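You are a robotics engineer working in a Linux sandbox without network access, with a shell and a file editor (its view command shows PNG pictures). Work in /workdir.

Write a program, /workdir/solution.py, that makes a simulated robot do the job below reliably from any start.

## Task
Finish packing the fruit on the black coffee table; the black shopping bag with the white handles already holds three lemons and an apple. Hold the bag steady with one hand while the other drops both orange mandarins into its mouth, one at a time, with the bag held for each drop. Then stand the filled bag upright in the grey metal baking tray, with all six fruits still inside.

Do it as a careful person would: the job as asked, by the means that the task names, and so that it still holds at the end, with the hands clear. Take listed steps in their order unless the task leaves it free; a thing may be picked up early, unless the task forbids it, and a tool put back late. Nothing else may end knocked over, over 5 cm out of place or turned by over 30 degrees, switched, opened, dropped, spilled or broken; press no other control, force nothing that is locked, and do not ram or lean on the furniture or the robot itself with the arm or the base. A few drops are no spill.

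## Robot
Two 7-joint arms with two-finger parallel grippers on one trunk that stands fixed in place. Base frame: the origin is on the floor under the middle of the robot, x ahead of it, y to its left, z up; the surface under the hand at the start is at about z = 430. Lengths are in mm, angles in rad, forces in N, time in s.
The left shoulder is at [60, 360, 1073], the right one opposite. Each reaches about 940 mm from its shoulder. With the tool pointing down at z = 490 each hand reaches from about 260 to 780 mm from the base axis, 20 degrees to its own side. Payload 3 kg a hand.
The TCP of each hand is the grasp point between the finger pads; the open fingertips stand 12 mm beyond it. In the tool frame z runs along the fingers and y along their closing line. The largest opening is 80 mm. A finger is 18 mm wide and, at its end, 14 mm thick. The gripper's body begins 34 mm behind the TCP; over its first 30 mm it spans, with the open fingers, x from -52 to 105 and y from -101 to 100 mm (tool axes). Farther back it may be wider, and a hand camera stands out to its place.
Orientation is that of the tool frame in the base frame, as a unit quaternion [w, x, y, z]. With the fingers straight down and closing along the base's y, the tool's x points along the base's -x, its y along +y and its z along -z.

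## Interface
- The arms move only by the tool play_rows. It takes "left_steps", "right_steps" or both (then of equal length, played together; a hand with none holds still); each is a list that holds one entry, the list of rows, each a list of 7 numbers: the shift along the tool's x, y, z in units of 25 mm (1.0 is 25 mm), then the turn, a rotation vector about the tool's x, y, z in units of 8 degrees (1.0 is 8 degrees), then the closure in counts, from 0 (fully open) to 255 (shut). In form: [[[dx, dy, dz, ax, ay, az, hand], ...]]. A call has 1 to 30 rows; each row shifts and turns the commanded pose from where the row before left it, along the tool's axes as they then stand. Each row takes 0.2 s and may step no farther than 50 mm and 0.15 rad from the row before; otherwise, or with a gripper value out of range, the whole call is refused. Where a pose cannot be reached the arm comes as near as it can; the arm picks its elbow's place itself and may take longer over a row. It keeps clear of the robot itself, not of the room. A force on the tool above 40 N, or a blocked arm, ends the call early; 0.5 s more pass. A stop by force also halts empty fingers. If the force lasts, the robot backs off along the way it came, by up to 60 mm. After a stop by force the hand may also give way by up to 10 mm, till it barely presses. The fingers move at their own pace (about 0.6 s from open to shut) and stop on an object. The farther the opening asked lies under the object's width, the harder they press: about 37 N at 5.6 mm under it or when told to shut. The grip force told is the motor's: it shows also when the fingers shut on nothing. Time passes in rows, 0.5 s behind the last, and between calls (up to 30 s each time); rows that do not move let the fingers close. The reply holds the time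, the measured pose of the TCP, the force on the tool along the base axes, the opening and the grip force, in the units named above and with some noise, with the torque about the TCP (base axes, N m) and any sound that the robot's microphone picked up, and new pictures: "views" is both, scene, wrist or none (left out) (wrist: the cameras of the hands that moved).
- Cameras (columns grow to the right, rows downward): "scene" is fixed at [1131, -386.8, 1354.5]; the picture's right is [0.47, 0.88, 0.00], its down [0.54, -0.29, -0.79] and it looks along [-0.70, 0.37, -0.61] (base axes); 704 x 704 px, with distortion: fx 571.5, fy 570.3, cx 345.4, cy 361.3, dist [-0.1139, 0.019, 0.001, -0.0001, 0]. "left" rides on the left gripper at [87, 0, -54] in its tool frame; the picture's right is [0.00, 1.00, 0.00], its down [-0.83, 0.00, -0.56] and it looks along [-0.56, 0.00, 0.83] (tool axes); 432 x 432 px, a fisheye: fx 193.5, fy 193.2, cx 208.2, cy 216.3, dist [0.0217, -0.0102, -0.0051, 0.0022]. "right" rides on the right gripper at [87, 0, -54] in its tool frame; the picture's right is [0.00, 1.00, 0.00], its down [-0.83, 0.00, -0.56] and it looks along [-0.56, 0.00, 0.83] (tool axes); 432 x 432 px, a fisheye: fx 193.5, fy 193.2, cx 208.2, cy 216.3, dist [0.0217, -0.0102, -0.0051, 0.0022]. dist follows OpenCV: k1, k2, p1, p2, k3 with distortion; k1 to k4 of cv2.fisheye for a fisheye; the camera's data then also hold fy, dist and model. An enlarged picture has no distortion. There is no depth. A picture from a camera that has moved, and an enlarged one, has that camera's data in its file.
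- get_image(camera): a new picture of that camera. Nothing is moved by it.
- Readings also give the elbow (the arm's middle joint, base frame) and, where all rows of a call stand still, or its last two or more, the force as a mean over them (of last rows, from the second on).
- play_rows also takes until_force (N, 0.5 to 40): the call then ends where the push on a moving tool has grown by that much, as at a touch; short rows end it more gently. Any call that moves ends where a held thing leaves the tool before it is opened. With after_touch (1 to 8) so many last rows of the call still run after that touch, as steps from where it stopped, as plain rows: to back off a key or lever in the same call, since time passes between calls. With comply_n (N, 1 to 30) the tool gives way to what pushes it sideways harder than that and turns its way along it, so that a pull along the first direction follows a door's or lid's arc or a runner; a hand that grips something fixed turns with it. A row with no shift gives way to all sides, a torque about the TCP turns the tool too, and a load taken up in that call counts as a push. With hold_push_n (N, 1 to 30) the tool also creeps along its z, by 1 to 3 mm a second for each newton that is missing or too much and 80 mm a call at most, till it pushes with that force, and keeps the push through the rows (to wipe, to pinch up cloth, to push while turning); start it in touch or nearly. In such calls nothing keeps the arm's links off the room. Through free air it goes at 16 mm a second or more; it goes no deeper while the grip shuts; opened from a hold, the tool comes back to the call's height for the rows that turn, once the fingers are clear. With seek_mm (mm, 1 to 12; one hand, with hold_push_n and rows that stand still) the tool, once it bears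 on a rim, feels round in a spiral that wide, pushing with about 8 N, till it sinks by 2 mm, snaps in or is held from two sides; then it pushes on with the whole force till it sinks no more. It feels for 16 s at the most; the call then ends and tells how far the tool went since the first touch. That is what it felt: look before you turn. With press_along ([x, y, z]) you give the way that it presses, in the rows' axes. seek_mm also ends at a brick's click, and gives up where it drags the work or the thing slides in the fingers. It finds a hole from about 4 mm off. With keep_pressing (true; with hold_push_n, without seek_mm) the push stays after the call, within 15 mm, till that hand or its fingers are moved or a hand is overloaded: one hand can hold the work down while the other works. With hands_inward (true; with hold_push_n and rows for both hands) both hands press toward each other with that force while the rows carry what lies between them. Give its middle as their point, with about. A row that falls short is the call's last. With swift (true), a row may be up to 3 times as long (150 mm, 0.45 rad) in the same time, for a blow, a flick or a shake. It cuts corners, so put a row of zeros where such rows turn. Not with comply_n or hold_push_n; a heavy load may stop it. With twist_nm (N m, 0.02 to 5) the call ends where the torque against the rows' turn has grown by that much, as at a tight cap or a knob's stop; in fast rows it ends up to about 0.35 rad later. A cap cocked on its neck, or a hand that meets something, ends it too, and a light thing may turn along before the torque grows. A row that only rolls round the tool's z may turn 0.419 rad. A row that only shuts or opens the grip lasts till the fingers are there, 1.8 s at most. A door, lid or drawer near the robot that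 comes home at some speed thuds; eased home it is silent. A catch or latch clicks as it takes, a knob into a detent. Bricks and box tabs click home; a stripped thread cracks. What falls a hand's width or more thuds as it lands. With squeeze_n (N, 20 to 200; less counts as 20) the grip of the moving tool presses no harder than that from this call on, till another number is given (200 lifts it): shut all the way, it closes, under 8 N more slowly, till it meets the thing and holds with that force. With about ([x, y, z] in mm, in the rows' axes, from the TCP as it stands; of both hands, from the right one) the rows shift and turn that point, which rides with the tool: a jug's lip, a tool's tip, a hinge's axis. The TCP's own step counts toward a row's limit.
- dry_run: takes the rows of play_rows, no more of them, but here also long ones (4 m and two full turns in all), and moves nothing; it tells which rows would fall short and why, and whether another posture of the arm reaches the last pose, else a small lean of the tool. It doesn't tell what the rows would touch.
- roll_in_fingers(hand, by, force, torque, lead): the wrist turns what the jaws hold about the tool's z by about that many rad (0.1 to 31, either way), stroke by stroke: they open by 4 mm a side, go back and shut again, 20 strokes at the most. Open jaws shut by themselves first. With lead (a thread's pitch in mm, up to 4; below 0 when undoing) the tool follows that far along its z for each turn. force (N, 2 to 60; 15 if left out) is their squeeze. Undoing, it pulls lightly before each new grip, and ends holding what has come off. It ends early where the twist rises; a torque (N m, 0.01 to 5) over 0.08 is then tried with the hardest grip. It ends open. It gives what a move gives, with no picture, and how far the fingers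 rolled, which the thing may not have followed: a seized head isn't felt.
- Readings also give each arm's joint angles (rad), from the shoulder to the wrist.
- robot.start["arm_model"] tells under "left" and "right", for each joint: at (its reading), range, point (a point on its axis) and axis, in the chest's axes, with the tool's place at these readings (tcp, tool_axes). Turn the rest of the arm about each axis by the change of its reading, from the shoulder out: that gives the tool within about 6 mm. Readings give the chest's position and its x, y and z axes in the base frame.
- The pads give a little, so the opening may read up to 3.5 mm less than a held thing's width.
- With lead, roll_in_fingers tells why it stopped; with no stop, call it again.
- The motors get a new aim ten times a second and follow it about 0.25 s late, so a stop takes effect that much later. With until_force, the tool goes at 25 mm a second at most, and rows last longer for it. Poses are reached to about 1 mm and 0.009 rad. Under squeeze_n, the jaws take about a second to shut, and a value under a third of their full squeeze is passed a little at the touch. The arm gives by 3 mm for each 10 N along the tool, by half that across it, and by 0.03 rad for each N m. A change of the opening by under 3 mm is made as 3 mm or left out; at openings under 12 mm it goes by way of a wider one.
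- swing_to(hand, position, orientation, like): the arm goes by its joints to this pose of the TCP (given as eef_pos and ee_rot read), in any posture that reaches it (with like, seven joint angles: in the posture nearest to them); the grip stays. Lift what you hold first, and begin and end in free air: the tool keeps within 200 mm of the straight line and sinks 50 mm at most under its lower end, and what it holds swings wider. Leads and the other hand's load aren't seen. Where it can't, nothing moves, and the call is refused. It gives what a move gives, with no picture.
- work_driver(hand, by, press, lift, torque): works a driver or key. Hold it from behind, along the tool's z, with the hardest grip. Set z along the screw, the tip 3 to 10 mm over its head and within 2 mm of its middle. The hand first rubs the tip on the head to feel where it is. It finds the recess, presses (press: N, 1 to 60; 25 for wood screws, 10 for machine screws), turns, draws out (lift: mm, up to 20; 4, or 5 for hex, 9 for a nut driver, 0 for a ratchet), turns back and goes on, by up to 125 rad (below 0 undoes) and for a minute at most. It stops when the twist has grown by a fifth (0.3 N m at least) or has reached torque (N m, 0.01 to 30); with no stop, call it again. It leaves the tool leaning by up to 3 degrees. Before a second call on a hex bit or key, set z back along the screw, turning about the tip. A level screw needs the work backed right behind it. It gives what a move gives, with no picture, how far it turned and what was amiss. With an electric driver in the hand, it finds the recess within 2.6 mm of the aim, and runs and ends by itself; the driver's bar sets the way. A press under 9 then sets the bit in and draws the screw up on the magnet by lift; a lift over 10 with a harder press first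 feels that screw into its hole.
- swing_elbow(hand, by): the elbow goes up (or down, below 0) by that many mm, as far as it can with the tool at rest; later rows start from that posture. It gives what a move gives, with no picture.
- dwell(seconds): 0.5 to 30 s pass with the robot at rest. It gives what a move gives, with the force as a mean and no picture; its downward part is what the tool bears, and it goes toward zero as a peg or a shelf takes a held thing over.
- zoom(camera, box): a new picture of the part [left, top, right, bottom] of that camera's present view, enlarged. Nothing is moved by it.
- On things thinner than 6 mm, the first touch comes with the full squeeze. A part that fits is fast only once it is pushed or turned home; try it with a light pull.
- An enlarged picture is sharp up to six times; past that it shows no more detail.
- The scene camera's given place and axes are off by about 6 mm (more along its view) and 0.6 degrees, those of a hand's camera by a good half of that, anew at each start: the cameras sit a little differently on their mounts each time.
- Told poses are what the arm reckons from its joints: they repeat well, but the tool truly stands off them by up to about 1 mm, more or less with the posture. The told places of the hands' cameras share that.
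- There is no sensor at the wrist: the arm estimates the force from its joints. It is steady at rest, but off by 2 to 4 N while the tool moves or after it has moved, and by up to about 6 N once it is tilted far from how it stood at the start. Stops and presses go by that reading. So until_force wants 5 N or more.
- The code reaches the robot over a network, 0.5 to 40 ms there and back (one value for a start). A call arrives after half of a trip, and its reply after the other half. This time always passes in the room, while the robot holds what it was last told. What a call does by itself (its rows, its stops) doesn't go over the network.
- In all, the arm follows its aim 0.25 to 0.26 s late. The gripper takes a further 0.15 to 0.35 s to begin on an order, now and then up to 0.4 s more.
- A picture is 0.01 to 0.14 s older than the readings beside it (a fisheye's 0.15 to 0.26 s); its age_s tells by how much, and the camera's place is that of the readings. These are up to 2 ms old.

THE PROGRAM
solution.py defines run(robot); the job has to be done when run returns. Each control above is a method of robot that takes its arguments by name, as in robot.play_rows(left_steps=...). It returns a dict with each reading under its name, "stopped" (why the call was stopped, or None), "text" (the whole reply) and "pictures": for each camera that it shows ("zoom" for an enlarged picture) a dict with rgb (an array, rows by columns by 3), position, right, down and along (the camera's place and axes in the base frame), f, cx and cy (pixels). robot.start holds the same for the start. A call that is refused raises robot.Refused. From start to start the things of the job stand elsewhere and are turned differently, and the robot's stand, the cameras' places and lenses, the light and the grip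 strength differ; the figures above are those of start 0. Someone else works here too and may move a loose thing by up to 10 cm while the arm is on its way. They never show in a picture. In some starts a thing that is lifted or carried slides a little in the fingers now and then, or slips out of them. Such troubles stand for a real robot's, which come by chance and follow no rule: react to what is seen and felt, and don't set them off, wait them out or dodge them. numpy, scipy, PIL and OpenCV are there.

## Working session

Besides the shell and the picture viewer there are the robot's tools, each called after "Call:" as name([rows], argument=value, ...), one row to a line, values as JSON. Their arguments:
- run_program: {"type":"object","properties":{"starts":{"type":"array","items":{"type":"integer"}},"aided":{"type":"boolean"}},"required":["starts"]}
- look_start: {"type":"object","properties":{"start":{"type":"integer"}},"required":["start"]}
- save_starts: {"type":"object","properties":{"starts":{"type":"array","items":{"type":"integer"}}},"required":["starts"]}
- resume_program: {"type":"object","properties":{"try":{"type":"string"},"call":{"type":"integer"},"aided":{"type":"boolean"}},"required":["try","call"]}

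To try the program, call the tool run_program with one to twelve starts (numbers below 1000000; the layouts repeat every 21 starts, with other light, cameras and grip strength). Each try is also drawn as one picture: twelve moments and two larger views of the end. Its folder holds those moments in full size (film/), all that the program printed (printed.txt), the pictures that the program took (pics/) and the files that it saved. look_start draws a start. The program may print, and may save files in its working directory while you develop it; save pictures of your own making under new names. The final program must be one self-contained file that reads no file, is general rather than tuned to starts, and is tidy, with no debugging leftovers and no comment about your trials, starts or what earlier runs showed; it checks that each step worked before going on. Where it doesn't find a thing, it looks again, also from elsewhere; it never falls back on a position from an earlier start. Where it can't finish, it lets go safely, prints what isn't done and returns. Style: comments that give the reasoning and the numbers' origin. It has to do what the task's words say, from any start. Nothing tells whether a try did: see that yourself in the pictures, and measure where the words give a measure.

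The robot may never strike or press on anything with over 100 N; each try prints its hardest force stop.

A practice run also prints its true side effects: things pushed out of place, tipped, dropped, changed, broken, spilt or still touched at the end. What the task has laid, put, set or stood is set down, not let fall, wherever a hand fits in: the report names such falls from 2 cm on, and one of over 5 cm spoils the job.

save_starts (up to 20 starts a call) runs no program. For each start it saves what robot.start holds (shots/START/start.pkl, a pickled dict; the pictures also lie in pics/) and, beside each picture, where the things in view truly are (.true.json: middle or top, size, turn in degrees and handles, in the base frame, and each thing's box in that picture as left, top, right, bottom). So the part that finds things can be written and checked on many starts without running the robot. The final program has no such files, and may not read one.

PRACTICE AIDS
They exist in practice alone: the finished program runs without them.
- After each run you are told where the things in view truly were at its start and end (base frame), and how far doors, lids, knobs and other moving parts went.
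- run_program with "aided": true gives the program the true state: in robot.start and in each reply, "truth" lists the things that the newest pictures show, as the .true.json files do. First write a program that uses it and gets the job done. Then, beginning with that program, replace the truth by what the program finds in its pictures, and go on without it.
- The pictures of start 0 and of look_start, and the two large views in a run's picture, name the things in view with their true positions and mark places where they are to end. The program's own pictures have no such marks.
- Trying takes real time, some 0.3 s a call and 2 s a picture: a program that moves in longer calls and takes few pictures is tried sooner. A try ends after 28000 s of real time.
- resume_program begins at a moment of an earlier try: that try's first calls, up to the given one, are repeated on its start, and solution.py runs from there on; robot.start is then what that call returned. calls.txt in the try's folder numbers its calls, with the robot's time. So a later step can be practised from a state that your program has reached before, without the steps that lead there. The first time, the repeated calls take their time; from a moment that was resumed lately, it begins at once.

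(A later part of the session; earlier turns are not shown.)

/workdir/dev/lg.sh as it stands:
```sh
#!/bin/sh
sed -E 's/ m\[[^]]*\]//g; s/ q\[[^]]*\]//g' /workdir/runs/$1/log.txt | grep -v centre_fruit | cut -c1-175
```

View /workdir/dev/v.png

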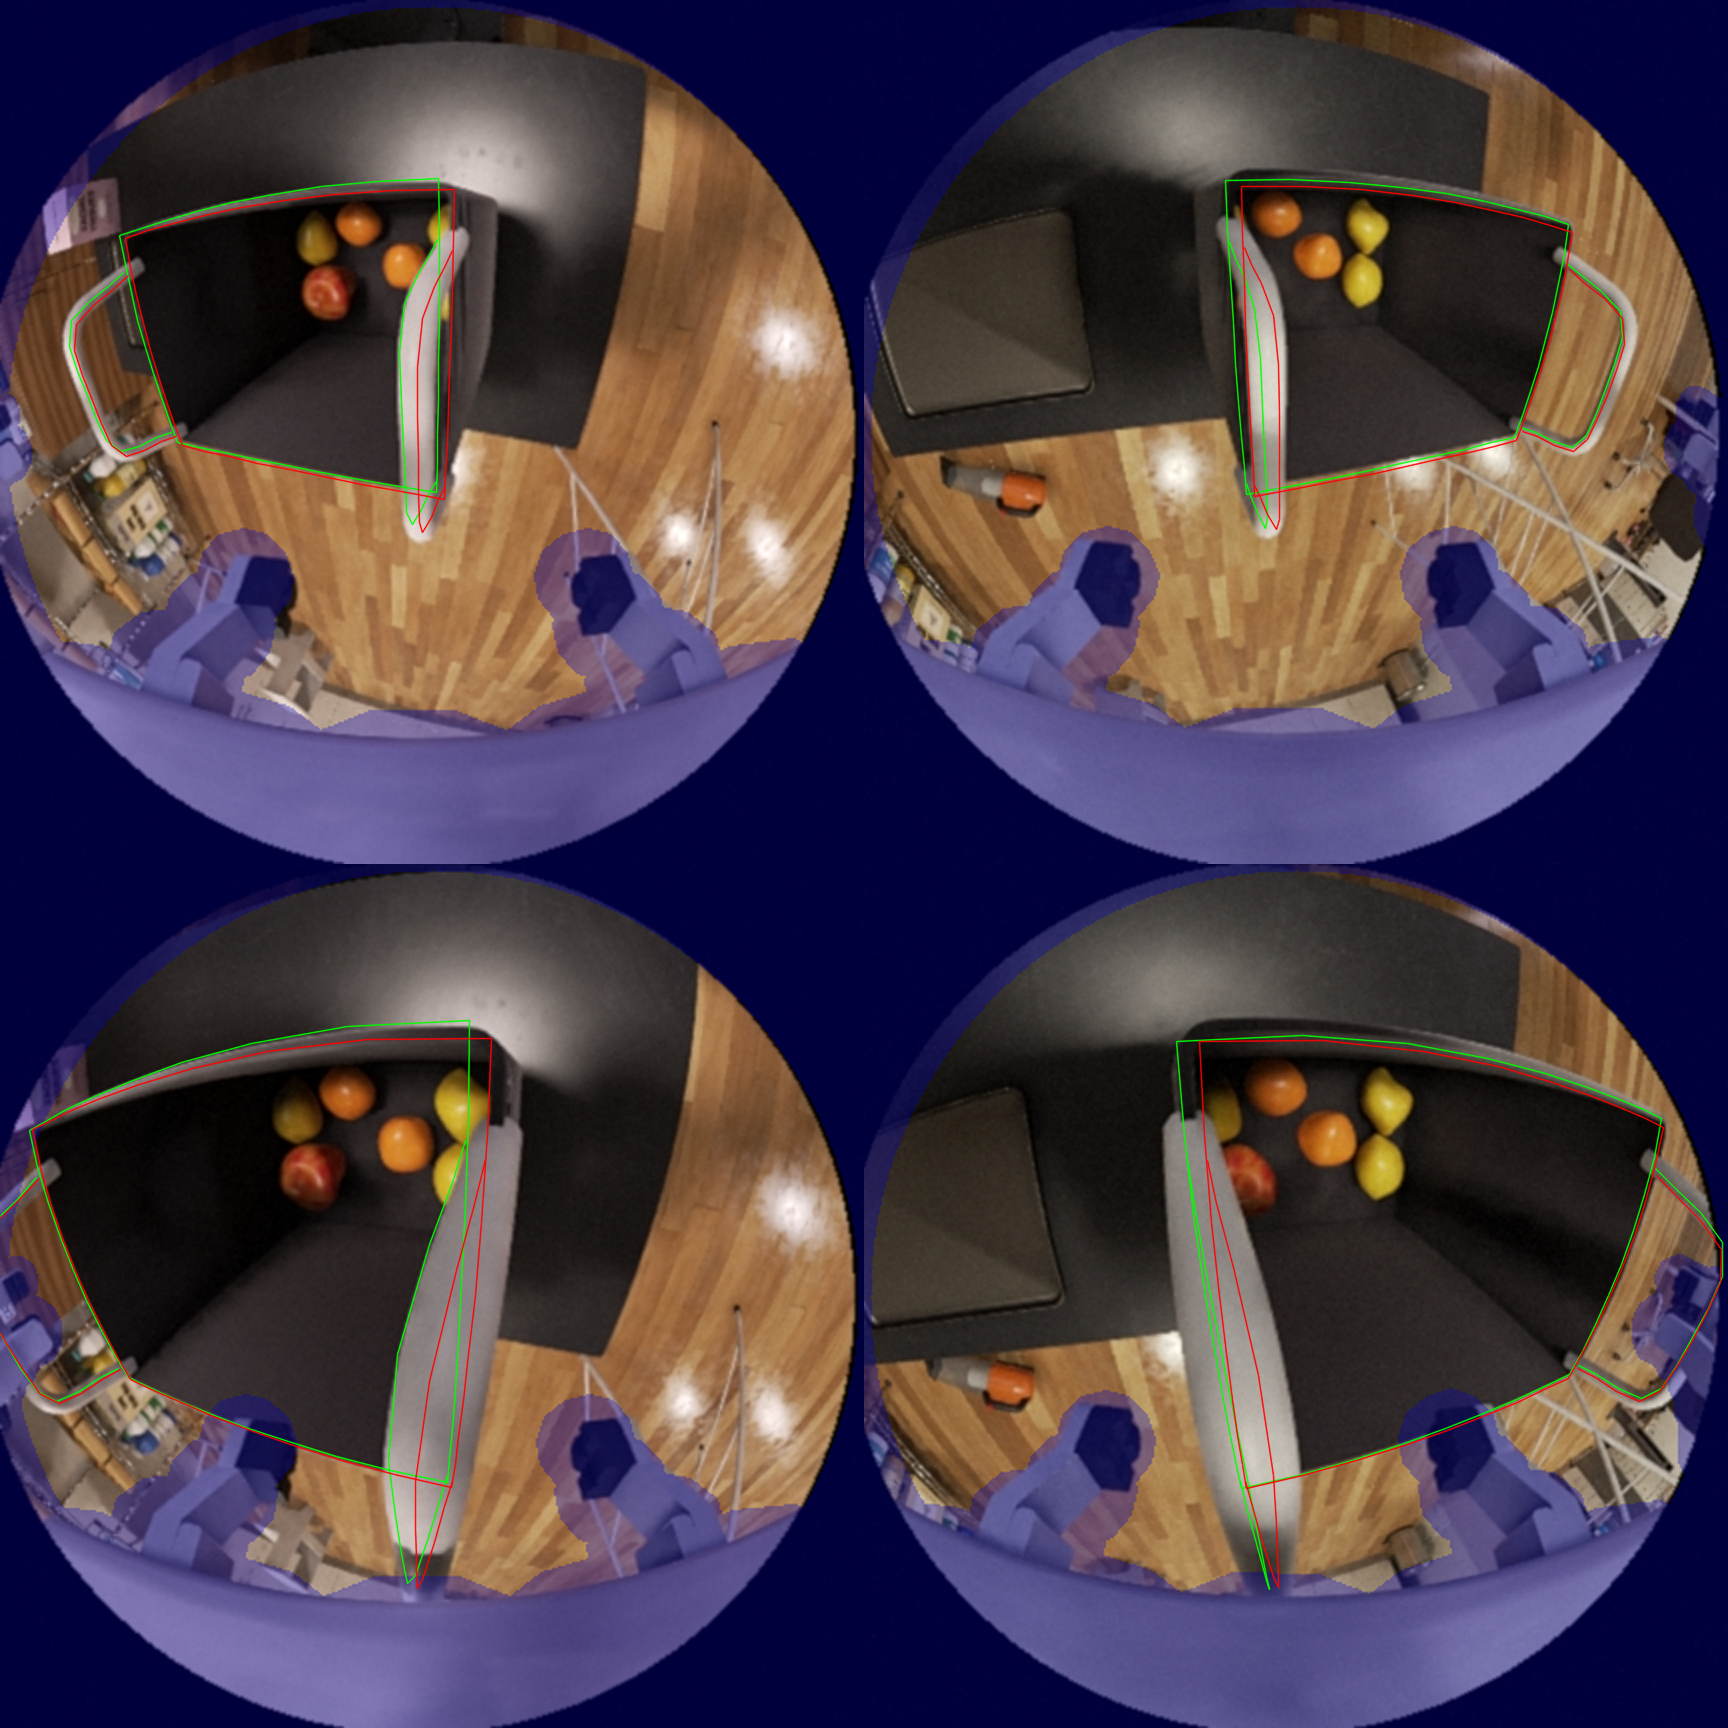

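```bash
cd /workdir/dev; ./lg.sh 018_start34 | grep -E "count_fruit|stands_in|look_into.*get|get_i view<look_from<look_into" | cut -c1-150; echo; ./lg.sh 018_start36 | awk '/count_fruit 6/{f=1} f' | grep -E "^  |SETB|REF|get_i" | grep -v -E "find_mand|right s.*sight" | sed -E 's/get_i view<([a-z_]*)<([a-z_]*)[a-z_<]* +/\1<\2 /' | cut -c1-130 | sed -n 1,110p
```

```text
     count_fruit 4
     count_fruit 5
     count_fruit 6
62 t118 get_i view<look_from<look_into_bag<advance  left s[336, 232, 619, -1, 0] b[457, -258, 439, 9, 0] 
     count_fruit 6
     stands_in_tray (False, [336.5, 230.1, 430.0, -1.7, 0.0], [455.3, -258.9, 431.2, -81.3, 0.0])
116 t211 get_i view<look_from<look_into_bag<advance  right s[458, -262, 623, 97, 0] b[457, -258, 439, 9, 0] 
     count_fruit 5
163 t276 get_i view<look_from<look_into_bag<advance  right s[458, -262, 623, 97, 0] b[457, -258, 439, 9, 0] 
     count_fruit 5
     stands_in_tray (np.True_, [459.7, -260.8, 434.0, 97.3, 0.0], [458.0, -258.4, 429.9, -81.6, 0.0])

     count_fruit 6
63 t128 looks<survey left s[446, 300, 619, 0, 0] b[607, -213, 439, 2, 0] 
64 t128 looks<survey right s[446, 300, 619, 0, 0] b[607, -213, 439, 2, 0] 
     find_bag ([447.6, 305.3, 431.1, -0.1, 1.2], 1.0, 24)
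     upright [451.9, 300.6, 431.0, 0.1, 0.0]
     find_tray ([600.4, -223.2, 431.6, -86.8, 0.0], 1.0, 40)
67 t131 look_from<look_into_bag left s[446, 300, 619, 0, 0] b[607, -213, 439, 2, 0] 
     find_bag ([457.7, 303.7, 431.3, -0.0, 1.1], 1.0, 24)
     upright [453.0, 301.1, 431.4, 0.1, 0.0]
     count_fruit 6
     stands_in_tray (False, [453.0, 301.1, 430.0, 0.1, 0.0], [600.6, -222.8, 431.6, -87.2, 0.0])
72 t140 look_from<measure_tray right s[446, 300, 619, 0, 0] b[607, -213, 439, 2, 0] 
76 t149 look_from<measure_tray right s[446, 300, 619, 0, 0] b[607, -213, 439, 2, 0] 
     find_tray ([599.9, -213.9, 435.2, -87.2, 0.0], 1.0, 40)
     plan_carry (4.9, [599.9, -213.9, 434.0, 92.8, 0.0], [[1.0, 4.5, 1.0, 0.0, 30.0, 0.0], [-1.0, 4.5, 0.0, 30.0, 15.0, 0.0]])
83 t168 see_bag<take_handles left s[446, 300, 619, 0, 0] b[607, -213, 439, 2, 0] 
84 t168 see_bag<take_handles right s[446, 300, 619, 0, 0] b[607, -213, 439, 2, 0] 
     find_bag ([455.3, 304.9, 422.6, -0.1, 2.1], 0.96, 24)
     upright [445.7, 298.5, 421.5, -0.1, 0.0]
87 t173 see_bag<close_in left s[446, 300, 619, 0, 0] b[607, -213, 439, 2, 0] 
88 t173 see_bag<close_in right s[446, 300, 619, 0, 0] b[607, -213, 439, 2, 0] 
     find_bag ([453.3, 300.4, 420.2, 0.3, 0.5], 0.65, 23)
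90 t176 sight<stand_in_tray left s[446, 300, 619, 0, 0] b[607, -213, 439, 2, 0] 
91 t176 sight<stand_in_tray right s[446, 300, 619, 0, 0] b[607, -213, 439, 2, 0] 
     sight ([-1.0, -1.6, 12.3], [-0.2, -0.3, 1.8], [445.7, 298.5, 430.0, -0.1, 0.0])
93 t177 sight<check_hanging left s[441, 299, 641, 0, 2] b[607, -213, 439, 2, 0] 
94 t177 sight<check_hanging right s[442, 299, 641, 0, 1] b[607, -213, 439, 2, 0] 
     sight ([-2.2, -1.8, 1.6], [0.8, 0.3, 1.3], [445.7, 298.5, 458.0, -0.1, 0.0])
96 t180 sight<find_balance left s[442, 299, 619, 1, 0] b[607, -213, 439, 2, 0] 
97 t180 sight<find_balance right s[442, 299, 619, 1, 0] b[607, -213, 439, 2, 0] 
     sight ([-8.3, -2.6, 1.3], [1.0, -2.2, 2.9], [445.7, 298.5, 430.0, -0.1, 0.0])
99 t181 sight<check_hanging left s[442, 299, 646, 2, 0] b[607, -213, 439, 2, 0] 
100 t181 sight<check_hanging right s[441, 299, 646, 2, 0] b[607, -213, 439, 2, 0] 
     sight ([-2.6, -3.0, 0.0], [0.7, -2.8, 2.0], [438.5, 298.5, 463.0, 1.1, 0.0])
103 t189 sight<check_hanging left s[521, 42, 647, 47, 1] b[607, -213, 439, 2, 0] 
104 t189 sight<check_hanging right s[521, 42, 647, 47, 1] b[607, -213, 439, 2, 0] 
     sight ([3.2, -2.6, -2.0], [-0.7, 0.9, 1.6], [519.2, 42.3, 463.0, 46.9, 0.0])
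107 t197 sight<check_hanging left s[601, -216, 647, 93, 2] b[607, -213, 439, 2, 0] 
108 t197 sight<check_hanging right s[601, -216, 647, 93, 2] b[607, -213, 439, 2, 0] 
     sight ([-2.7, -3.5, 1.5], [0.4, -2.0, 1.9], [599.9, -213.9, 463.0, 92.8, 0.0])
     find_tray ([604.4, -219.0, 429.3, -88.8, 0.0], 0.77, 22)
112 t204 see_bag<release left s[598, -216, 623, 92, 0] b[607, -213, 439, 2, 0] 
113 t204 see_bag<release right s[598, -216, 623, 92, 0] b[607, -213, 439, 2, 0] 
     find_bag ([597.7, -224.8, 430.3, 91.9, 1.2], 0.88, 24)
     upright [601.7, -219.6, 430.5, 92.0, 0.0]
117 t212 looks<survey left s[598, -216, 623, 92, 0] b[607, -213, 439, 2, 0] 
118 t212 looks<survey right s[598, -216, 623, 92, 0] b[607, -213, 439, 2, 0] 
     find_bag ([590.4, -215.6, 436.7, 92.7, 0.9], 0.62, 24)
121 t215 look_from<looks left s[598, -216, 623, 92, 0] b[607, -213, 439, 2, 0] 
     find_bag ([603.1, -208.3, 433.9, 92.1, 0.3], 0.96, 24)
     upright [602.8, -210.4, 433.5, 92.1, 0.0]
     find_tray ([612.7, -208.1, 430.1, -87.4, 0.0], 1.0, 16)
126 t223 look_from<look_into_bag right s[598, -216, 623, 92, 0] b[607, -213, 439, 2, 0] 
     find_bag ([581.0, -168.9, 433.5, -72.0, 2.8], 0.83, 24)
     upright [592.6, -163.8, 437.9, -71.8, 0.0]
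     count_fruit 6
     stands_in_tray (np.False_, [598.2, -180.9, 434.0, 108.2, 0.0], [599.9, -213.9, 435.2, -87.2, 0.0])
131 t233 look_from<measure_tray right s[598, -216, 623, 92, 0] b[607, -213, 439, 2, 0] 
135 t240 look_from<measure_tray right s[598, -216, 623, 92, 0] b[607, -213, 439, 2, 0] 
139 t245 look_from<measure_tray right s[598, -216, 623, 92, 0] b[607, -213, 439, 2, 0] 
144 t252 look_from<measure_tray left s[598, -216, 623, 92, 0] b[607, -213, 439, 2, 0] 
     find_tray ([609.0, -209.5, 429.5, -87.2, 0.0], 0.72, 29)
147 t256 looks<measure_tray left s[598, -216, 623, 92, 0] b[607, -213, 439, 2, 0] 
148 t256 looks<measure_tray right s[598, -216, 623, 92, 0] b[607, -213, 439, 2, 0] 
     find_tray ([598.9, -230.9, 430.0, -86.4, 0.0], 0.59, 17)
151 t260 look_from<looks left s[598, -216, 623, 92, 0] b[607, -213, 439, 2, 0] 
     find_tray ([604.7, -218.2, 430.1, -92.4, 0.0], 0.4, 15)
156 t266 look_from<looks left s[598, -216, 623, 92, 0] b[607, -213, 439, 2, 0] 
     find_tray ([617.0, -184.4, 430.0, -76.4, 0.0], 0.44, 16)
161 t274 look_from<looks left s[598, -216, 623, 92, 0] b[607, -213, 439, 2, 0] 
     find_tray ([615.0, -203.3, 429.9, -87.2, 0.0], 0.54, 26)
166 t279 look_from<looks right s[598, -216, 623, 92, 0] b[607, -213, 439, 2, 0] 
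     find_tray ([584.6, -236.8, 429.8, 12.0, 0.0], 0.56, 25)
171 t285 look_from<looks left s[598, -216, 623, 92, 0] b[607, -213, 439, 2, 0] 
     find_tray ([584.6, -236.8, 429.8, 12.0, 0.0], 0.56, 25)
176 t292 look_from<looks right s[598, -216, 623, 92, 0] b[607, -213, 439, 2, 0] 
     find_tray ([597.0, -207.0, 429.6, -86.5, 0.0], 0.62, 32)
181 t298 look_from<looks left s[598, -216, 623, 92, 0] b[607, -213, 439, 2, 0] 
     find_tray ([596.7, -207.4, 429.7, -86.0, 0.0], 0.7, 33)
186 t306 look_from<looks right s[598, -216, 623, 92, 0] b[607, -213, 439, 2, 0] 
     find_tray ([596.9, -209.3, 429.8, -86.8, 0.0], 0.85, 33)
     plan_carry (4.1, [596.9, -209.3, 434.0, 93.2, 0.0], [[1.0, 11.759110238459439, 1.0, 30.0, 45.0, 0.0], [-1.0, 11.7591102384594
191 swing_to enter<stand_in_tray<advance REFUSED it found no way there; nothing moved
194 t320 looks<survey left s[598, -216, 623, 92, 0] b[607, -213, 439, 2, 0] 
195 t320 looks<survey right s[598, -216, 623, 92, 0] b[607, -213, 439, 2, 0] 
     find_bag ([592.3, -208.6, 435.7, 92.5, 1.9], 0.58, 24)
198 t323 look_from<looks left s[598, -216, 623, 92, 0] b[607, -213, 439, 2, 0] 
     find_bag ([611.5, -182.6, 436.8, -87.2, 2.4], 0.88, 24)
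     upright [602.0, -191.8, 434.0, -87.8, 0.0]
     find_tray ([612.0, -207.9, 430.1, -87.5, 0.0], 1.0, 16)
203 t331 look_from<look_into_bag right s[598, -216, 623, 92, 0] b[607, -213, 439, 2, 0] 
     find_bag ([605.9, -232.1, 443.1, 92.3, 2.5], 0.75, 24)
SETBACK the bag is no longer where it was
206 t334 looks<survey left s[598, -216, 623, 92, 0] b[607, -213, 439, 2, 0] 
207 t334 looks<survey right s[598, -216, 623, 92, 0] b[607, -213, 439, 2, 0] 
     find_bag ([590.7, -214.5, 436.8, 93.0, 1.1], 0.62, 24)
210 t338 look_from<looks left s[598, -216, 623, 92, 0] b[607, -213, 439, 2, 0] 
     find_bag ([620.2, -187.6, 439.6, -86.4, 3.8], 0.92, 24)
     upright [602.0, -192.1, 435.9, -87.7, 0.0]
     find_tray ([612.2, -209.0, 430.1, -87.3, 0.0], 1.0, 16)
215 t346 look_from<look_into_bag right s[598, -216, 623, 92, 0] b[607, -213, 439, 2, 0] 
     find_bag ([615.9, -229.4, 446.6, 92.8, 3.7], 0.79, 24)
SETBACK the bag is no longer where it was
218 t350 looks<survey left s[598, -216, 623, 92, 0] b[607, -213, 439, 2, 0] 
219 t350 looks<survey right s[598, -216, 623, 92, 0] b[607, -213, 439, 2, 0] 
     find_bag ([589.6, -214.0, 437.0, 92.3, 1.2], 0.62, 24)
222 t354 look_from<looks left s[598, -216, 623, 92, 0] b[607, -213, 439, 2, 0] 
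     find_bag ([612.7, -202.0, 438.4, 93.1, 2.4], 0.92, 24)
     upright [602.6, -209.6, 436.8, 92.5, 0.0]
     find_tray ([610.9, -210.3, 430.1, -87.3, 0.0], 1.0, 15)
```

```bash
cd /workdir/dev && wc -l p*.py && cat p0_head.py p1_arm.py
```

```text
   63 p0_head.py
  112 p1_arm.py
  336 p2_see.py
  326 p3_plan.py
  597 p4_job.py
 1434 total
"""Drop two mandarins into a held shopping bag, then stand the bag in the baking tray.

Lengths are in mm and forces in N; angles are in rad, except in tables and where "deg" says so.
"""
import itertools
from collections import namedtuple
from functools import partial

import cv2
import numpy as np
from scipy.optimize import least_squares
from scipy.spatial.transform import Rotation

HANDS = ("left", "right")
OTHER = {"left": "right", "right": "left"}
SIDE = {"left": 1, "right": -1}

# Sizes of the things, as measured. Only their places are unknown.
TABLE_Z = 430.0
TABLE_HALF = np.array([275.0, 494.0])
CLUTTER_HEIGHT = 135.0          # the tissue box, the tallest other thing on the table
FRUIT_AT_START, FRUIT_AT_END = 4, 6     # in the bag, by the task's words
FRUIT_RADIUS = 30.0
FRUIT_Z = TABLE_Z + 24          # middle of a mandarin, which is 48 high
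BAG_HALF = np.array([100.0, 128.0])
BAG_HEIGHT = 301.0
WALL_X = 98.0                   # middle of a long wall, which is 3 thick
HANDLE_Y = 128.0                # the two arches stand on the bag's short walls
HANDLE_RADIUS = 7.0
HANDLE_SHIFT = 9.0              # both arches sit this far off the bag's middle, along their bar
BAR_HEIGHT = 371.5
# Middle line of half an arch: distance along the bar, height over the bag's foot.
ARCH = [(78, 304), (72, 322), (67, 343), (59, 363), (42, 371), (21, BAR_HEIGHT)]
TRAY_RIM = np.array([119.0, 163.5])     # half sizes of the dark band that the tray's rim shows
TRAY_RIM_HEIGHT = 13.0
TRAY_HALF = np.array([125.0, 170.0])
TRAY_FLOOR = 4.0
TRAY_HEIGHT = 18.0


def unit(vectors):
    return vectors / (np.linalg.norm(vectors, axis=-1, keepdims=True) + 1e-9)


def turn(axis, angle):
    """Rotation matrix about a base axis; an array of angles gives a stack of them."""
    vectors = np.multiply.outer(angle, np.eye(3)["xyz".index(axis)])
    return rotation(vectors)


def rotation(vectors):
    """Rotation matrices of rotation vectors, for any leading shape."""
    vectors = np.asarray(vectors, float)
    return Rotation.from_rotvec(vectors.reshape(-1, 3)).as_matrix().reshape(vectors.shape + (3,))


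def rotation_vector(matrices):
    return Rotation.from_matrix(matrices.reshape(-1, 3, 3)).as_rotvec().reshape(matrices.shape[:-1])


def wrap(angle, period=2 * np.pi):
    return (angle + period / 2) % period - period / 2


# ---------------------------------------------------------------- the arms

DOWN = np.diag([-1.0, 1.0, -1.0])       # fingers down, closing along the base's y

CAMERA_AT = np.array([87.0, 0.0, -54.0])
# The hand as balls (x, y, z, radius) in the tool frame, from the given sizes of palm and camera.
HAND_BALLS = np.array(
    [(0, y, z, 33) for y in (-74, -37, 0, 37, 74) for z in (-64, -88)]
    + [(-36, 0, -58, 22), (*CAMERA_AT, 24), (55, 0, -72, 22)]
    + [(0, y, -125, 32) for y in (-62, 62)]
    + [(0, 0, z, 56) for z in (-135, -185, -235)], float)


def finger_balls(opening):
    """Both fingers as balls, tips first; they thicken towards the palm."""
    return np.array([(0, side * (opening / 2 + out), z, radius)
                     for out, z, radius in ((7, 3, 11), (10, -13, 12), (18, -30, 15))
                     for side in (-1, 1)], float)


class Arm:
    """Kinematics of one arm from the robot's own model, for many postures at once."""

    def __init__(self, hand, start):
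        model = start["arm_model"][hand]
        chest, chest_axes = np.array(start["chest position"]), np.array(start["chest axes"])
        self.rest = np.array(model["at"], float)
        self.limits = np.array(model["range"], float)
        self.points = np.array(model["point"], float) @ chest_axes + chest
        self.axes = unit(np.array(model["axis"], float) @ chest_axes)
        self.tcp = np.array(model["tcp"], float) @ chest_axes + chest
        self.tool = (np.array(model["tool_axes"], float) @ chest_axes).T
        shoulder, upper, elbow, wrist = self.points[1:5]
        self.shoulder = shoulder
        fore = self.axes[4] * np.sign(self.axes[4] @ (wrist - elbow))
        side = -SIDE[hand] * self.axes[5]
        # (link, middle, radius): the links are about 125 thick, and the forearm bows towards the other arm.
        balls = [(2, shoulder + (upper - shoulder) * part, 68) for part in (0.1, 0.5, 0.85)]
        balls += [(3, elbow + self.axes[3] * out, 62) for out in (-45, 45)]
        balls += [(4, wrist - fore * back + side * out, radius) for back, out, radius in
                  ((310, 0, 62), (230, 0, 62), (160, 50, 52), (85, 85, 42), (0, 78, 55), (0, 0, 58))]
        self.ball_link = [ball[0] for ball in balls]
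        self.ball_rest = np.array([ball[1] for ball in balls])
        self.ball_radius = np.array([ball[2] for ball in balls], float)

    def links(self, joints):
        """Rotation and shift of each link against the rest posture, from the shoulder out."""
        turns = rotation((joints - self.rest)[..., None] * self.axes)
        frame, shift = np.eye(3), np.zeros(3)
        frames, shifts = [], []
        for index, point in enumerate(self.points):
            turned = frame @ turns[..., index, :, :]
            shift = shift + frame @ point - turned @ point
            frame = turned
            frames.append(frame)
            shifts.append(shift)
        return np.stack(frames, -3), np.stack(shifts, -2)

    def balls(self, joints, opening=80.0):
        """The whole arm as balls (x, y, z, radius); the six of the fingers come first."""
        frames, shifts = self.links(joints)
        hand = np.vstack([finger_balls(opening), HAND_BALLS])
        link = [6] * len(hand) + self.ball_link
        rest = np.vstack([hand[:, :3] @ self.tool.T + self.tcp, self.ball_rest])
        middles = np.einsum("...bij,bj->...bi", frames[..., link, :, :], rest) + shifts[..., link, :]
        radii = np.broadcast_to(np.r_[hand[:, 3], self.ball_radius], middles.shape[:-1])
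        return np.concatenate([middles, radii[..., None]], -1)

    def step(self, joints, poses):
        """One least-squares step towards the poses, and the miss (mm) from before that step.

        The arm's own control takes the smallest joint change too, so this foretells its elbow.
        """
        frames, shifts = self.links(joints)
        points = np.einsum("nbij,bj->nbi", frames, self.points) + shifts
        axes = np.einsum("nbij,bj->nbi", frames, self.axes)
        tcp = frames[:, 6] @ self.tcp + shifts[:, 6]
        twist = rotation_vector(poses[..., :3] @ (frames[:, 6] @ self.tool).transpose(0, 2, 1))
        error = np.hstack([(poses[..., 3] - tcp) / 1000, twist])
        columns = np.concatenate([np.cross(axes, tcp[:, None] - points) / 1000, axes], -1)
        # A joint that would run into its limit stops there, and the others make up for it.
        change, moving = np.zeros_like(joints), np.ones(joints.shape, bool)
        for _ in range(2):
            rest = error - np.einsum("nb,nbi->ni", change * ~moving, columns)
            free = columns * moving[..., None]
            normal = free.transpose(0, 2, 1) @ free + 2e-5 * np.eye(6)
            wish = (free @ np.linalg.solve(normal, rest[..., None]))[..., 0]
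            wish = wish / np.maximum(np.abs(wish).max(1, keepdims=True) / 0.5, 1) + change * ~moving
            change = np.clip(joints + wish, *self.limits.T) - joints
            moving &= np.abs(change - wish) < 1e-9
            if moving.all():
                break
        return joints + change, 1000 * np.linalg.norm(error, axis=1)

    def solve(self, poses, swivel):
        """Elbow-up postures for the poses, begun with the upper arm rolled by `swivel`, and misses."""
        way = poses[..., 3] - self.shoulder
        joints = np.tile([0, 0, 0, 1.7, 0, 0.5, 0.0], (len(poses), 1))
        joints[:, 0] = np.arctan2(way[:, 1], way[:, 0]) * self.axes[0, 2]
        joints[:, 1] = 0.3 - way[:, 2] / 550
        joints[:, 2] = swivel
        # The last joint gets the whole spin at once, the way round that lies within its range.
        tool = self.links(joints)[0][:, 6] @ self.tool
        left_over = tool.transpose(0, 2, 1) @ poses[..., :3]
        spin = np.arctan2(left_over[:, 1, 0] - left_over[:, 0, 1], left_over[:, 0, 0] + left_over[:, 1, 1])
        middle = self.limits[6].mean()
        joints[:, 6] = middle + wrap(spin * np.sign(self.axes[6] @ self.tool[:, 2]) - middle)
        for _ in range(9):
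            joints, miss = self.step(joints, poses)
        return joints, miss
```

```bash
cd /workdir/dev && cat p2_see.py
```

```text
# ---------------------------------------------------------------- seeing

class View:
    """A fisheye picture of a hand camera, and which of its pixels the robot itself leaves free."""

    def __init__(self, picture, hiding_balls):
        self.eye = np.array(picture["position"], float)
        self.axes = np.array([picture[name] for name in ("right", "down", "along")], float)
        self.focal = np.array([picture["f"], picture["fy"]])
        self.centre = np.array([picture["cx"], picture["cy"]])
        self.lens = np.array(picture["dist"], float)
        red, green, blue = cv2.split(cv2.GaussianBlur(picture["rgb"].astype(np.float32), (0, 0), 0.6))
        # Ratios and logarithms ignore the exposure; the offsets keep the grain of black from counting.
        self.maps = {
            "white": np.log(np.maximum(1.5 * blue - 0.5 * red, 0) + 30),    # wood counts as dark
            "dark": -2 * np.log((red + green + blue) / 3 + 10),
            "warm": np.clip((red - blue) / (red + blue + 30) * 6 - 0.7, 0, 1),  # fruit and wood are 1
            "pale": (blue > 0.7 * red) & (blue > 110),
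        }
        height, width = red.shape
        self.free = np.zeros((height, width), np.uint8)
        cv2.circle(self.free, (width // 2, height // 2), width // 2 - 3, 1, -1)
        angles = np.linspace(0, 2 * np.pi, 12, endpoint=False)
        for *middle, radius in hiding_balls:
            if (middle - self.eye) @ self.axes[2] > 0:
                circle = np.c_[np.cos(angles), np.sin(angles)] @ self.across(middle)
                self.cover(self.free, middle + radius * circle)

    def across(self, point):
        """Two directions at right angles to the line of sight to a point."""
        return np.linalg.svd([point - self.eye])[2][1:]

    def project(self, points):
        local = (points - self.eye) @ self.axes.T
        radius = np.hypot(local[..., 0], local[..., 1]) + 1e-9
        angle = np.arctan2(radius, local[..., 2])
        # The lens formula holds within the picture only, which ends at about 1.1 rad.
        bent = angle * np.polyval(np.r_[self.lens[::-1], 1], np.minimum(angle, 1.3) ** 2)
        return (self.centre + self.focal * local[..., :2] * (bent / radius)[..., None]).astype(np.float32)

    def cover(self, mask, points):
        """Clear the mask over the outline of a convex body."""
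        cv2.fillConvexPoly(mask, cv2.convexHull(self.project(points).astype(np.int32)), 0)

    def sample(self, name, points, bag=None):
        """A measure at a 2-d array of points; nan where the robot, or the bag if given, hides them."""
        free = self.free.copy()
        for part in BAG_PARTS if bag else ():
            self.cover(free, bag.to_base(part))
        image = np.where(free > 0, self.maps[name], np.nan).astype(np.float32)
        return cv2.remap(image, self.project(points), None, cv2.INTER_LINEAR, borderValue=np.nan)


class Placed:
    """A thing's pose: x, y and z of the middle of its foot, its turn, and its lean about x and y."""

    def __init__(self, pose):
        self.pose = np.array(pose, float)
        self.foot, self.yaw, self.lean = self.pose[:3], self.pose[3], np.hypot(*self.pose[4:])
        self.frame = rotation([*self.pose[4:], 0]) @ turn("z", self.yaw)

    def to_base(self, points):
        return np.asarray(points) @ self.frame.T + self.foot

    def to_own(self, points):
        return (points - self.foot) @ self.frame

    def shifted(self, along_x):
        return Placed([*self.to_base([along_x, 0, 0]), *self.pose[3:]])

    def reversed(self):
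        return Placed(self.pose + [0, 0, 0, np.pi, 0, 0])

    def outside(self, points, half):
        """How far points lie outside a rectangle about the foot, seen from above (inside: below 0)."""
        beyond = np.abs(self.to_own(points)[..., :2]) - half
        return np.linalg.norm(np.maximum(beyond, 0), axis=-1) + np.minimum(beyond.max(-1), 0)


def wire(*lines):
    """Middles and directions of the pieces of some polylines."""
    lines = [np.array(line, float) for line in lines]
    return (np.vstack([(line[1:] + line[:-1]) / 2 for line in lines]),
            np.vstack([unit(np.diff(line, axis=0)) for line in lines]))


def outline(half, height, pieces=8, corner=0.0):
    """The sides of a level rectangle as polylines, anticlockwise, stopping short of its corners."""
    x, y = half
    sides = [np.linspace((x, corner - y, height), (x, y - corner, height), pieces + 1),
             np.linspace((x - corner, y, height), (corner - x, y, height), pieces + 1)]
    return sides + [side * [-1, -1, 1] for side in sides]


ARCHES = [np.array([(HANDLE_SHIFT + u, side * HANDLE_Y, z) for u, z in
                    [(-u, z) for u, z in ARCH] + [(0, BAR_HEIGHT)] + ARCH[::-1]]) for side in (-1, 1)]
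HANDLE_WIRE = wire(*ARCHES)
TRAY_WIRE = wire(*outline(TRAY_RIM, TRAY_RIM_HEIGHT, 10, 16))
# Convex parts that hide what lies behind the bag, grown by what its pose may be off.
BAG_PARTS = [np.vstack(outline(BAG_HALF + 4, 0) + outline(BAG_HALF + 4, BAG_HEIGHT + 3))] + [
    np.vstack([arch + 11 * way for way in np.vstack([np.eye(3), -np.eye(3)])]) for arch in ARCHES]

CELL = 4.0
# Ground plan of all that the hands can reach.
GRID = np.stack(np.meshgrid(np.arange(120, 1080, CELL), np.arange(-720, 720, CELL), indexing="ij"), -1)


def level(height):
    """The ground plan's points at a height over the table."""
    return np.dstack([GRID, np.full(GRID.shape[:2], TABLE_Z + height)])


def disc(radius, hole=-1):
    span = np.arange(-int(radius / CELL), int(radius / CELL) + 1) * CELL
    distance = np.hypot(*np.meshgrid(span, span))
    return ((distance <= radius) & (distance > hole)).astype(np.uint8)


def mean_of_seen(stack, unseen):
    seen = np.isfinite(stack)
    return np.where(seen.any(0), np.nansum(stack, 0) / np.maximum(seen.sum(0), 1), unseen)


def search(plans, points, allowed=True):
    """The few level poses at which a model's points, each on its own ground plan, gather the most."""
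    margin = int(np.abs(points[:, :2]).max() * 1.5 / CELL)
    padded = [np.pad(plan.astype(np.float32), margin) for plan in plans]
    rows, columns = GRID.shape[:2]
    found = []
    for yaw in np.radians(np.arange(-90, 90, 3)):
        cells = np.round(points @ turn("z", yaw).T / CELL).astype(int) + margin
        score = allowed * sum(plan[i:i + rows, j:j + columns] for (i, j, _), plan in zip(cells, padded))
        best = np.unravel_index(score.argmax(), score.shape)
        found.append((score[best], [*GRID[best], TABLE_Z, yaw, 0, 0]))
    poses = []
    for _, pose in sorted(found, reverse=True):
        if all(np.hypot(pose[0] - other[0], pose[1] - other[1]) > 25 for other in poses):
            poses.append(pose)
    return [Placed(pose) for pose in poses[:4]]


def search_wire(views, name, points, width, room):
    """Poses on the table at which a wire model lies on lines that are thinner than twice `width`."""
    heights = np.round(points[:, 2] / 5) * 5
    lines = {}
    for height in set(heights):
        stack = []
        for view in views:
            plan = view.sample(name, level(height), room.bag)
            thin = cv2.morphologyEx(np.nan_to_num(plan, nan=-20), cv2.MORPH_TOPHAT, disc(width))
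            stack.append(np.where(np.isfinite(plan), np.minimum(thin, 0.8), np.nan))
        lines[height] = cv2.GaussianBlur(mean_of_seen(np.array(stack), 0.0), (0, 0), 0.8)
    on_table = room.table.outside(level(0), TABLE_HALF) < -40 if room.table else True
    return search([lines[height] for height in heights], points, on_table)


Fit = namedtuple("Fit", "placed share visible")


def fit_wire(views, name, model, half_width, guess, spread, bag=None, lone=0.0):
    """Move a wire model onto the middles of the lines that it shows as; `spread` ties it to the guess.

    A line's first edge alone counts as if a second one had `lone` times its strength. Gives the
    pose, the share of the model's visible pieces that met a line, and their number.
    """
    points, directions = model
    placed = guess
    for reach in (12, 7, 5, 5):
        span = np.arange(-reach - half_width - 2, reach + half_width + 3)
        middles = placed.to_base(points)
        normals, lines, weights = [], [], []
        for view in views:
            normal = unit(np.cross(middles - view.eye, directions @ placed.frame.T))
            profile = view.sample(name, middles[:, None] + span[:, None] * normal[:, None], bag)
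            slope = profile[:, 4:] - profile[:, :-4]
            # A line needs both its edges: a rise before its middle and a fall behind it.
            rise, fall = np.maximum(slope[:, :-2 * half_width], 0), np.maximum(-slope[:, 2 * half_width:], 0)
            lines.append(np.sqrt(rise * np.maximum(fall, lone * rise)))
            normals.append(normal)
            weights.append(250 / np.maximum(np.linalg.norm(middles - view.eye, axis=1), 200))
        seen = np.isfinite(np.array(lines)[..., reach])
        normals, lines = np.array(normals), np.nan_to_num(lines)
        offsets, strengths = lines.argmax(-1) - reach, lines.max(-1) * seen
        weights = np.array(weights) ** 2 * np.minimum(strengths / 0.3, 1)

        def residuals(pose):
            misses = (normals * (Placed(pose).to_base(points) - middles)).sum(-1) - offsets
            return np.r_[(weights * np.arcsinh(misses / 2)).ravel(), (pose - guess.pose) / spread]

        placed = Placed(least_squares(residuals, placed.pose, x_scale=spread, max_nfev=15).x)
    met = (strengths > 0.08) & (np.abs(offsets) < reach)
    visible = seen.any(0).sum()
    return Fit(placed, met.any(0).sum() / max(visible, 1), visible)


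def good(fit, least_visible):
    """Chance lines meet up to two thirds of a model's pieces; the real thing meets nearly all."""
    return fit.share >= 0.8 and fit.visible >= least_visible


def best_fit(fits):
    return max(fits, key=lambda fit: fit.share ** 3 * fit.visible)


def fit_bag(views, guess, lean_spread=0.15):
    spread = [60, 60, 15, 0.3, lean_spread, lean_spread]
    return fit_wire(views, "white", HANDLE_WIRE, int(HANDLE_RADIUS), guess, spread)


def find_bag(views, room):
    """The best fit of the bag's white handles. It may be the wrong way round: see rim_evidence."""
    guesses = search_wire(views, "white", HANDLE_WIRE[0] - [HANDLE_SHIFT, 0, 0], 16, room._replace(bag=None))
    guesses = [guess.shifted(-HANDLE_SHIFT) for guess in guesses]
    return best_fit(fit_bag(views, guess) for guess in ([room.bag] if room.bag else []) + guesses)


def upright(views, bag):
    """The pose fitted anew as an upright one, with the handles in the same place."""
    top = bag.to_base([0, 0, BAR_HEIGHT])
    return fit_bag(views, Placed([top[0], top[1], top[2] - BAR_HEIGHT, bag.yaw, 0, 0]), 1e-4).placed


def other_way_round(bag):
    """The other pose of the bag that has its handles in the same place."""
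    return bag.shifted(2 * HANDLE_SHIFT).reversed()


def rim_evidence(views, bag):
    """How clearly the rims of both long walls show as edges where this pose puts them."""
    evidence = 0
    for view, rim in itertools.product(views, outline(BAG_HALF - 3, BAG_HEIGHT, 24, 28)[::2]):
        across = np.outer(np.arange(-7, 8), [1, 0, 0])
        profile = mean_of_seen(view.sample("dark", bag.to_base(rim[:, None] + across)), np.nan)
        bend = np.abs(profile[6:] + profile[:-6] - 2 * profile[3:-3]).max()
        # Grain alone bends the profile by about 0.02, a rim by 0.2 or more; a hidden one is undecided.
        evidence += np.log(np.clip(np.nan_to_num(bend, nan=0.06), 0.02, 0.2))
    return evidence


def fit_tray(views, guess, bag):
    level_guess = Placed([*guess.foot[:2], TABLE_Z, guess.yaw, 0, 0])
    # The height is left free by what a camera may be off along its view. The band's inner edge,
    # against the bright metal, counts alone too: its outer one may be lost against the table.
    return fit_wire(views, "dark", TRAY_WIRE, 4, level_guess, [30, 30, 6, 0.3, 1e-4, 1e-4], bag, 0.3)


def find_tray(views, room):
    """The best fit of the dark band of the tray's rim; its long side lies along its y."""
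    guesses = ([room.tray] if room.tray else []) + search_wire(views, "dark", TRAY_WIRE[0], 12, room)
    return best_fit(fit_tray(views, guess, room.bag) for guess in guesses)


def find_table(views, bag):
    """The table top: a rectangle of its size with wooden floor just outside it and none inside."""
    wood = mean_of_seen(np.array([view.sample("warm", level(0), bag) for view in views]), 0.5) - 0.5
    outer, inner = (wire(*outline(TABLE_HALF + band, 0))[0] for band in (12, -12))
    return search([wood] * len(outer) + [-wood] * len(inner), np.vstack([outer, inner]))[0]


def find_clutter(views, table, bag, tray):
    """Distance plan to pale things on the table. A lamp's glare is pale from one place only."""
    plans = np.array([view.sample("pale", level(CLUTTER_HEIGHT - 35), bag) for view in views])
    pale = (np.nansum(plans, 0) > 1.5) & (mean_of_seen(plans, 0) > 0.7)
    pale &= (table.outside(level(0), TABLE_HALF) < 30) & (tray.outside(level(0), TRAY_HALF) > 0)
    pale = cv2.morphologyEx(pale.astype(np.uint8), cv2.MORPH_CLOSE, disc(12))
    pale = cv2.morphologyEx(pale, cv2.MORPH_OPEN, disc(20))
    return np.minimum(cv2.distanceTransform(1 - pale, cv2.DIST_L2, 5), 100) * CELL


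def centre_fruit(view, guess, bag=None):
    """The middle of the mandarin near a guess, or None unless a patch of its size shows whole."""
    span = np.arange(-48, 49, 1.5)
    flat = np.stack(np.meshgrid(span, span), -1)
    radius = np.linalg.norm(flat, axis=-1)
    middle = np.array(guess, float)
    for _ in range(6):
        across = view.across(middle)
        patch = view.sample("warm", middle + flat @ across, bag)
        blob = (patch > 0.5) & (radius < 36)
        if not blob.any():
            return None
        # On a steep line of sight its known height says how far away it is; on a flat one, the guess.
        sight = middle + flat[blob].mean(0) @ across - view.eye
        weighted = sight * [1, 1, 5]
        middle = view.eye + sight * (weighted @ (guess - view.eye)) / (weighted @ sight)
    whole = np.isfinite(patch[radius < 27]).mean() > 0.9
    filled = mean_of_seen(patch[radius < 24], 0) > 0.75
    # A strip of floor runs on through the ring; a second mandarin fills a fifth of it at most.
    alone = mean_of_seen(patch[(radius > 38) & (radius < 46)], 1) < 0.22
    if not (whole and filled and alone):
        return None
    narrow, wide = np.sqrt(np.linalg.eigvalsh(np.cov(flat[blob].T)))
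    return np.array([*middle[:2], FRUIT_Z]) if wide < 1.5 * narrow else None    # from the side, 60 by 48


def find_mandarins(views, table, bag):
    """Middles of the warm, round patches on the table, each from the nearest view that shows it whole."""
    inner, ring = (kernel / kernel.sum() for kernel in (disc(20), disc(68, 48)))
    on_table = table.outside(level(0), TABLE_HALF) < -10
    sightings = []
    for view in views:
        plan = np.nan_to_num(view.sample("warm", level(FRUIT_Z - TABLE_Z), bag))
        score = (cv2.filter2D(plan, -1, inner) - cv2.filter2D(plan, -1, ring)) * on_table
        while score.max() > 0.45:
            peak = GRID[np.unravel_index(score.argmax(), score.shape)]
            score[np.linalg.norm(GRID - peak, axis=-1) < 45] = 0
            middle = centre_fruit(view, [*peak, FRUIT_Z], bag)
            if middle is not None and table.outside(middle, TABLE_HALF) < -15:
                sightings.append((np.linalg.norm(middle - view.eye), middle))
    found = []
    for _, middle in sorted(sightings, key=lambda sighting: sighting[0]):
        if all(np.linalg.norm(middle - other) > 40 for other in found):
            found.append(middle)
    return found


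def count_fruit(view, bag):
    """How many warm patches of a fruit's size show on the bag's floor."""
    step = 2.0
    spans = [np.arange(-half - 8, half + 8, step) for half in BAG_HALF]
    floor = np.stack(np.meshgrid(*spans, FRUIT_RADIUS, indexing="ij"), -1)[:, :, 0]
    # The black walls catch a faint glow from the fruit, so the colour has to be a strong one.
    warm = np.pad(view.sample("warm", bag.to_base(floor)) > 0.7, 1).astype(np.uint8)
    # A lamp's glare leaves holes in the patches.
    for hole in cv2.findContours(warm, cv2.RETR_LIST, cv2.CHAIN_APPROX_NONE)[0]:
        if cv2.contourArea(hole) * step ** 2 < 400:
            cv2.drawContours(warm, [hole], 0, 1, -1)
    # Each fruit is taken away with the largest circle that fits it. Half a mandarin still holds a
    # circle of radius 12; a lemon's tips, which are left over, do not.
    for count in range(FRUIT_AT_END):
        _, radius, _, middle = cv2.minMaxLoc(cv2.distanceTransform(warm, cv2.DIST_L2, 5))
        if radius * step < 12:
            return count
        cv2.circle(warm, middle, int(radius + 7 / step), 0, -1)
    return FRUIT_AT_END
```

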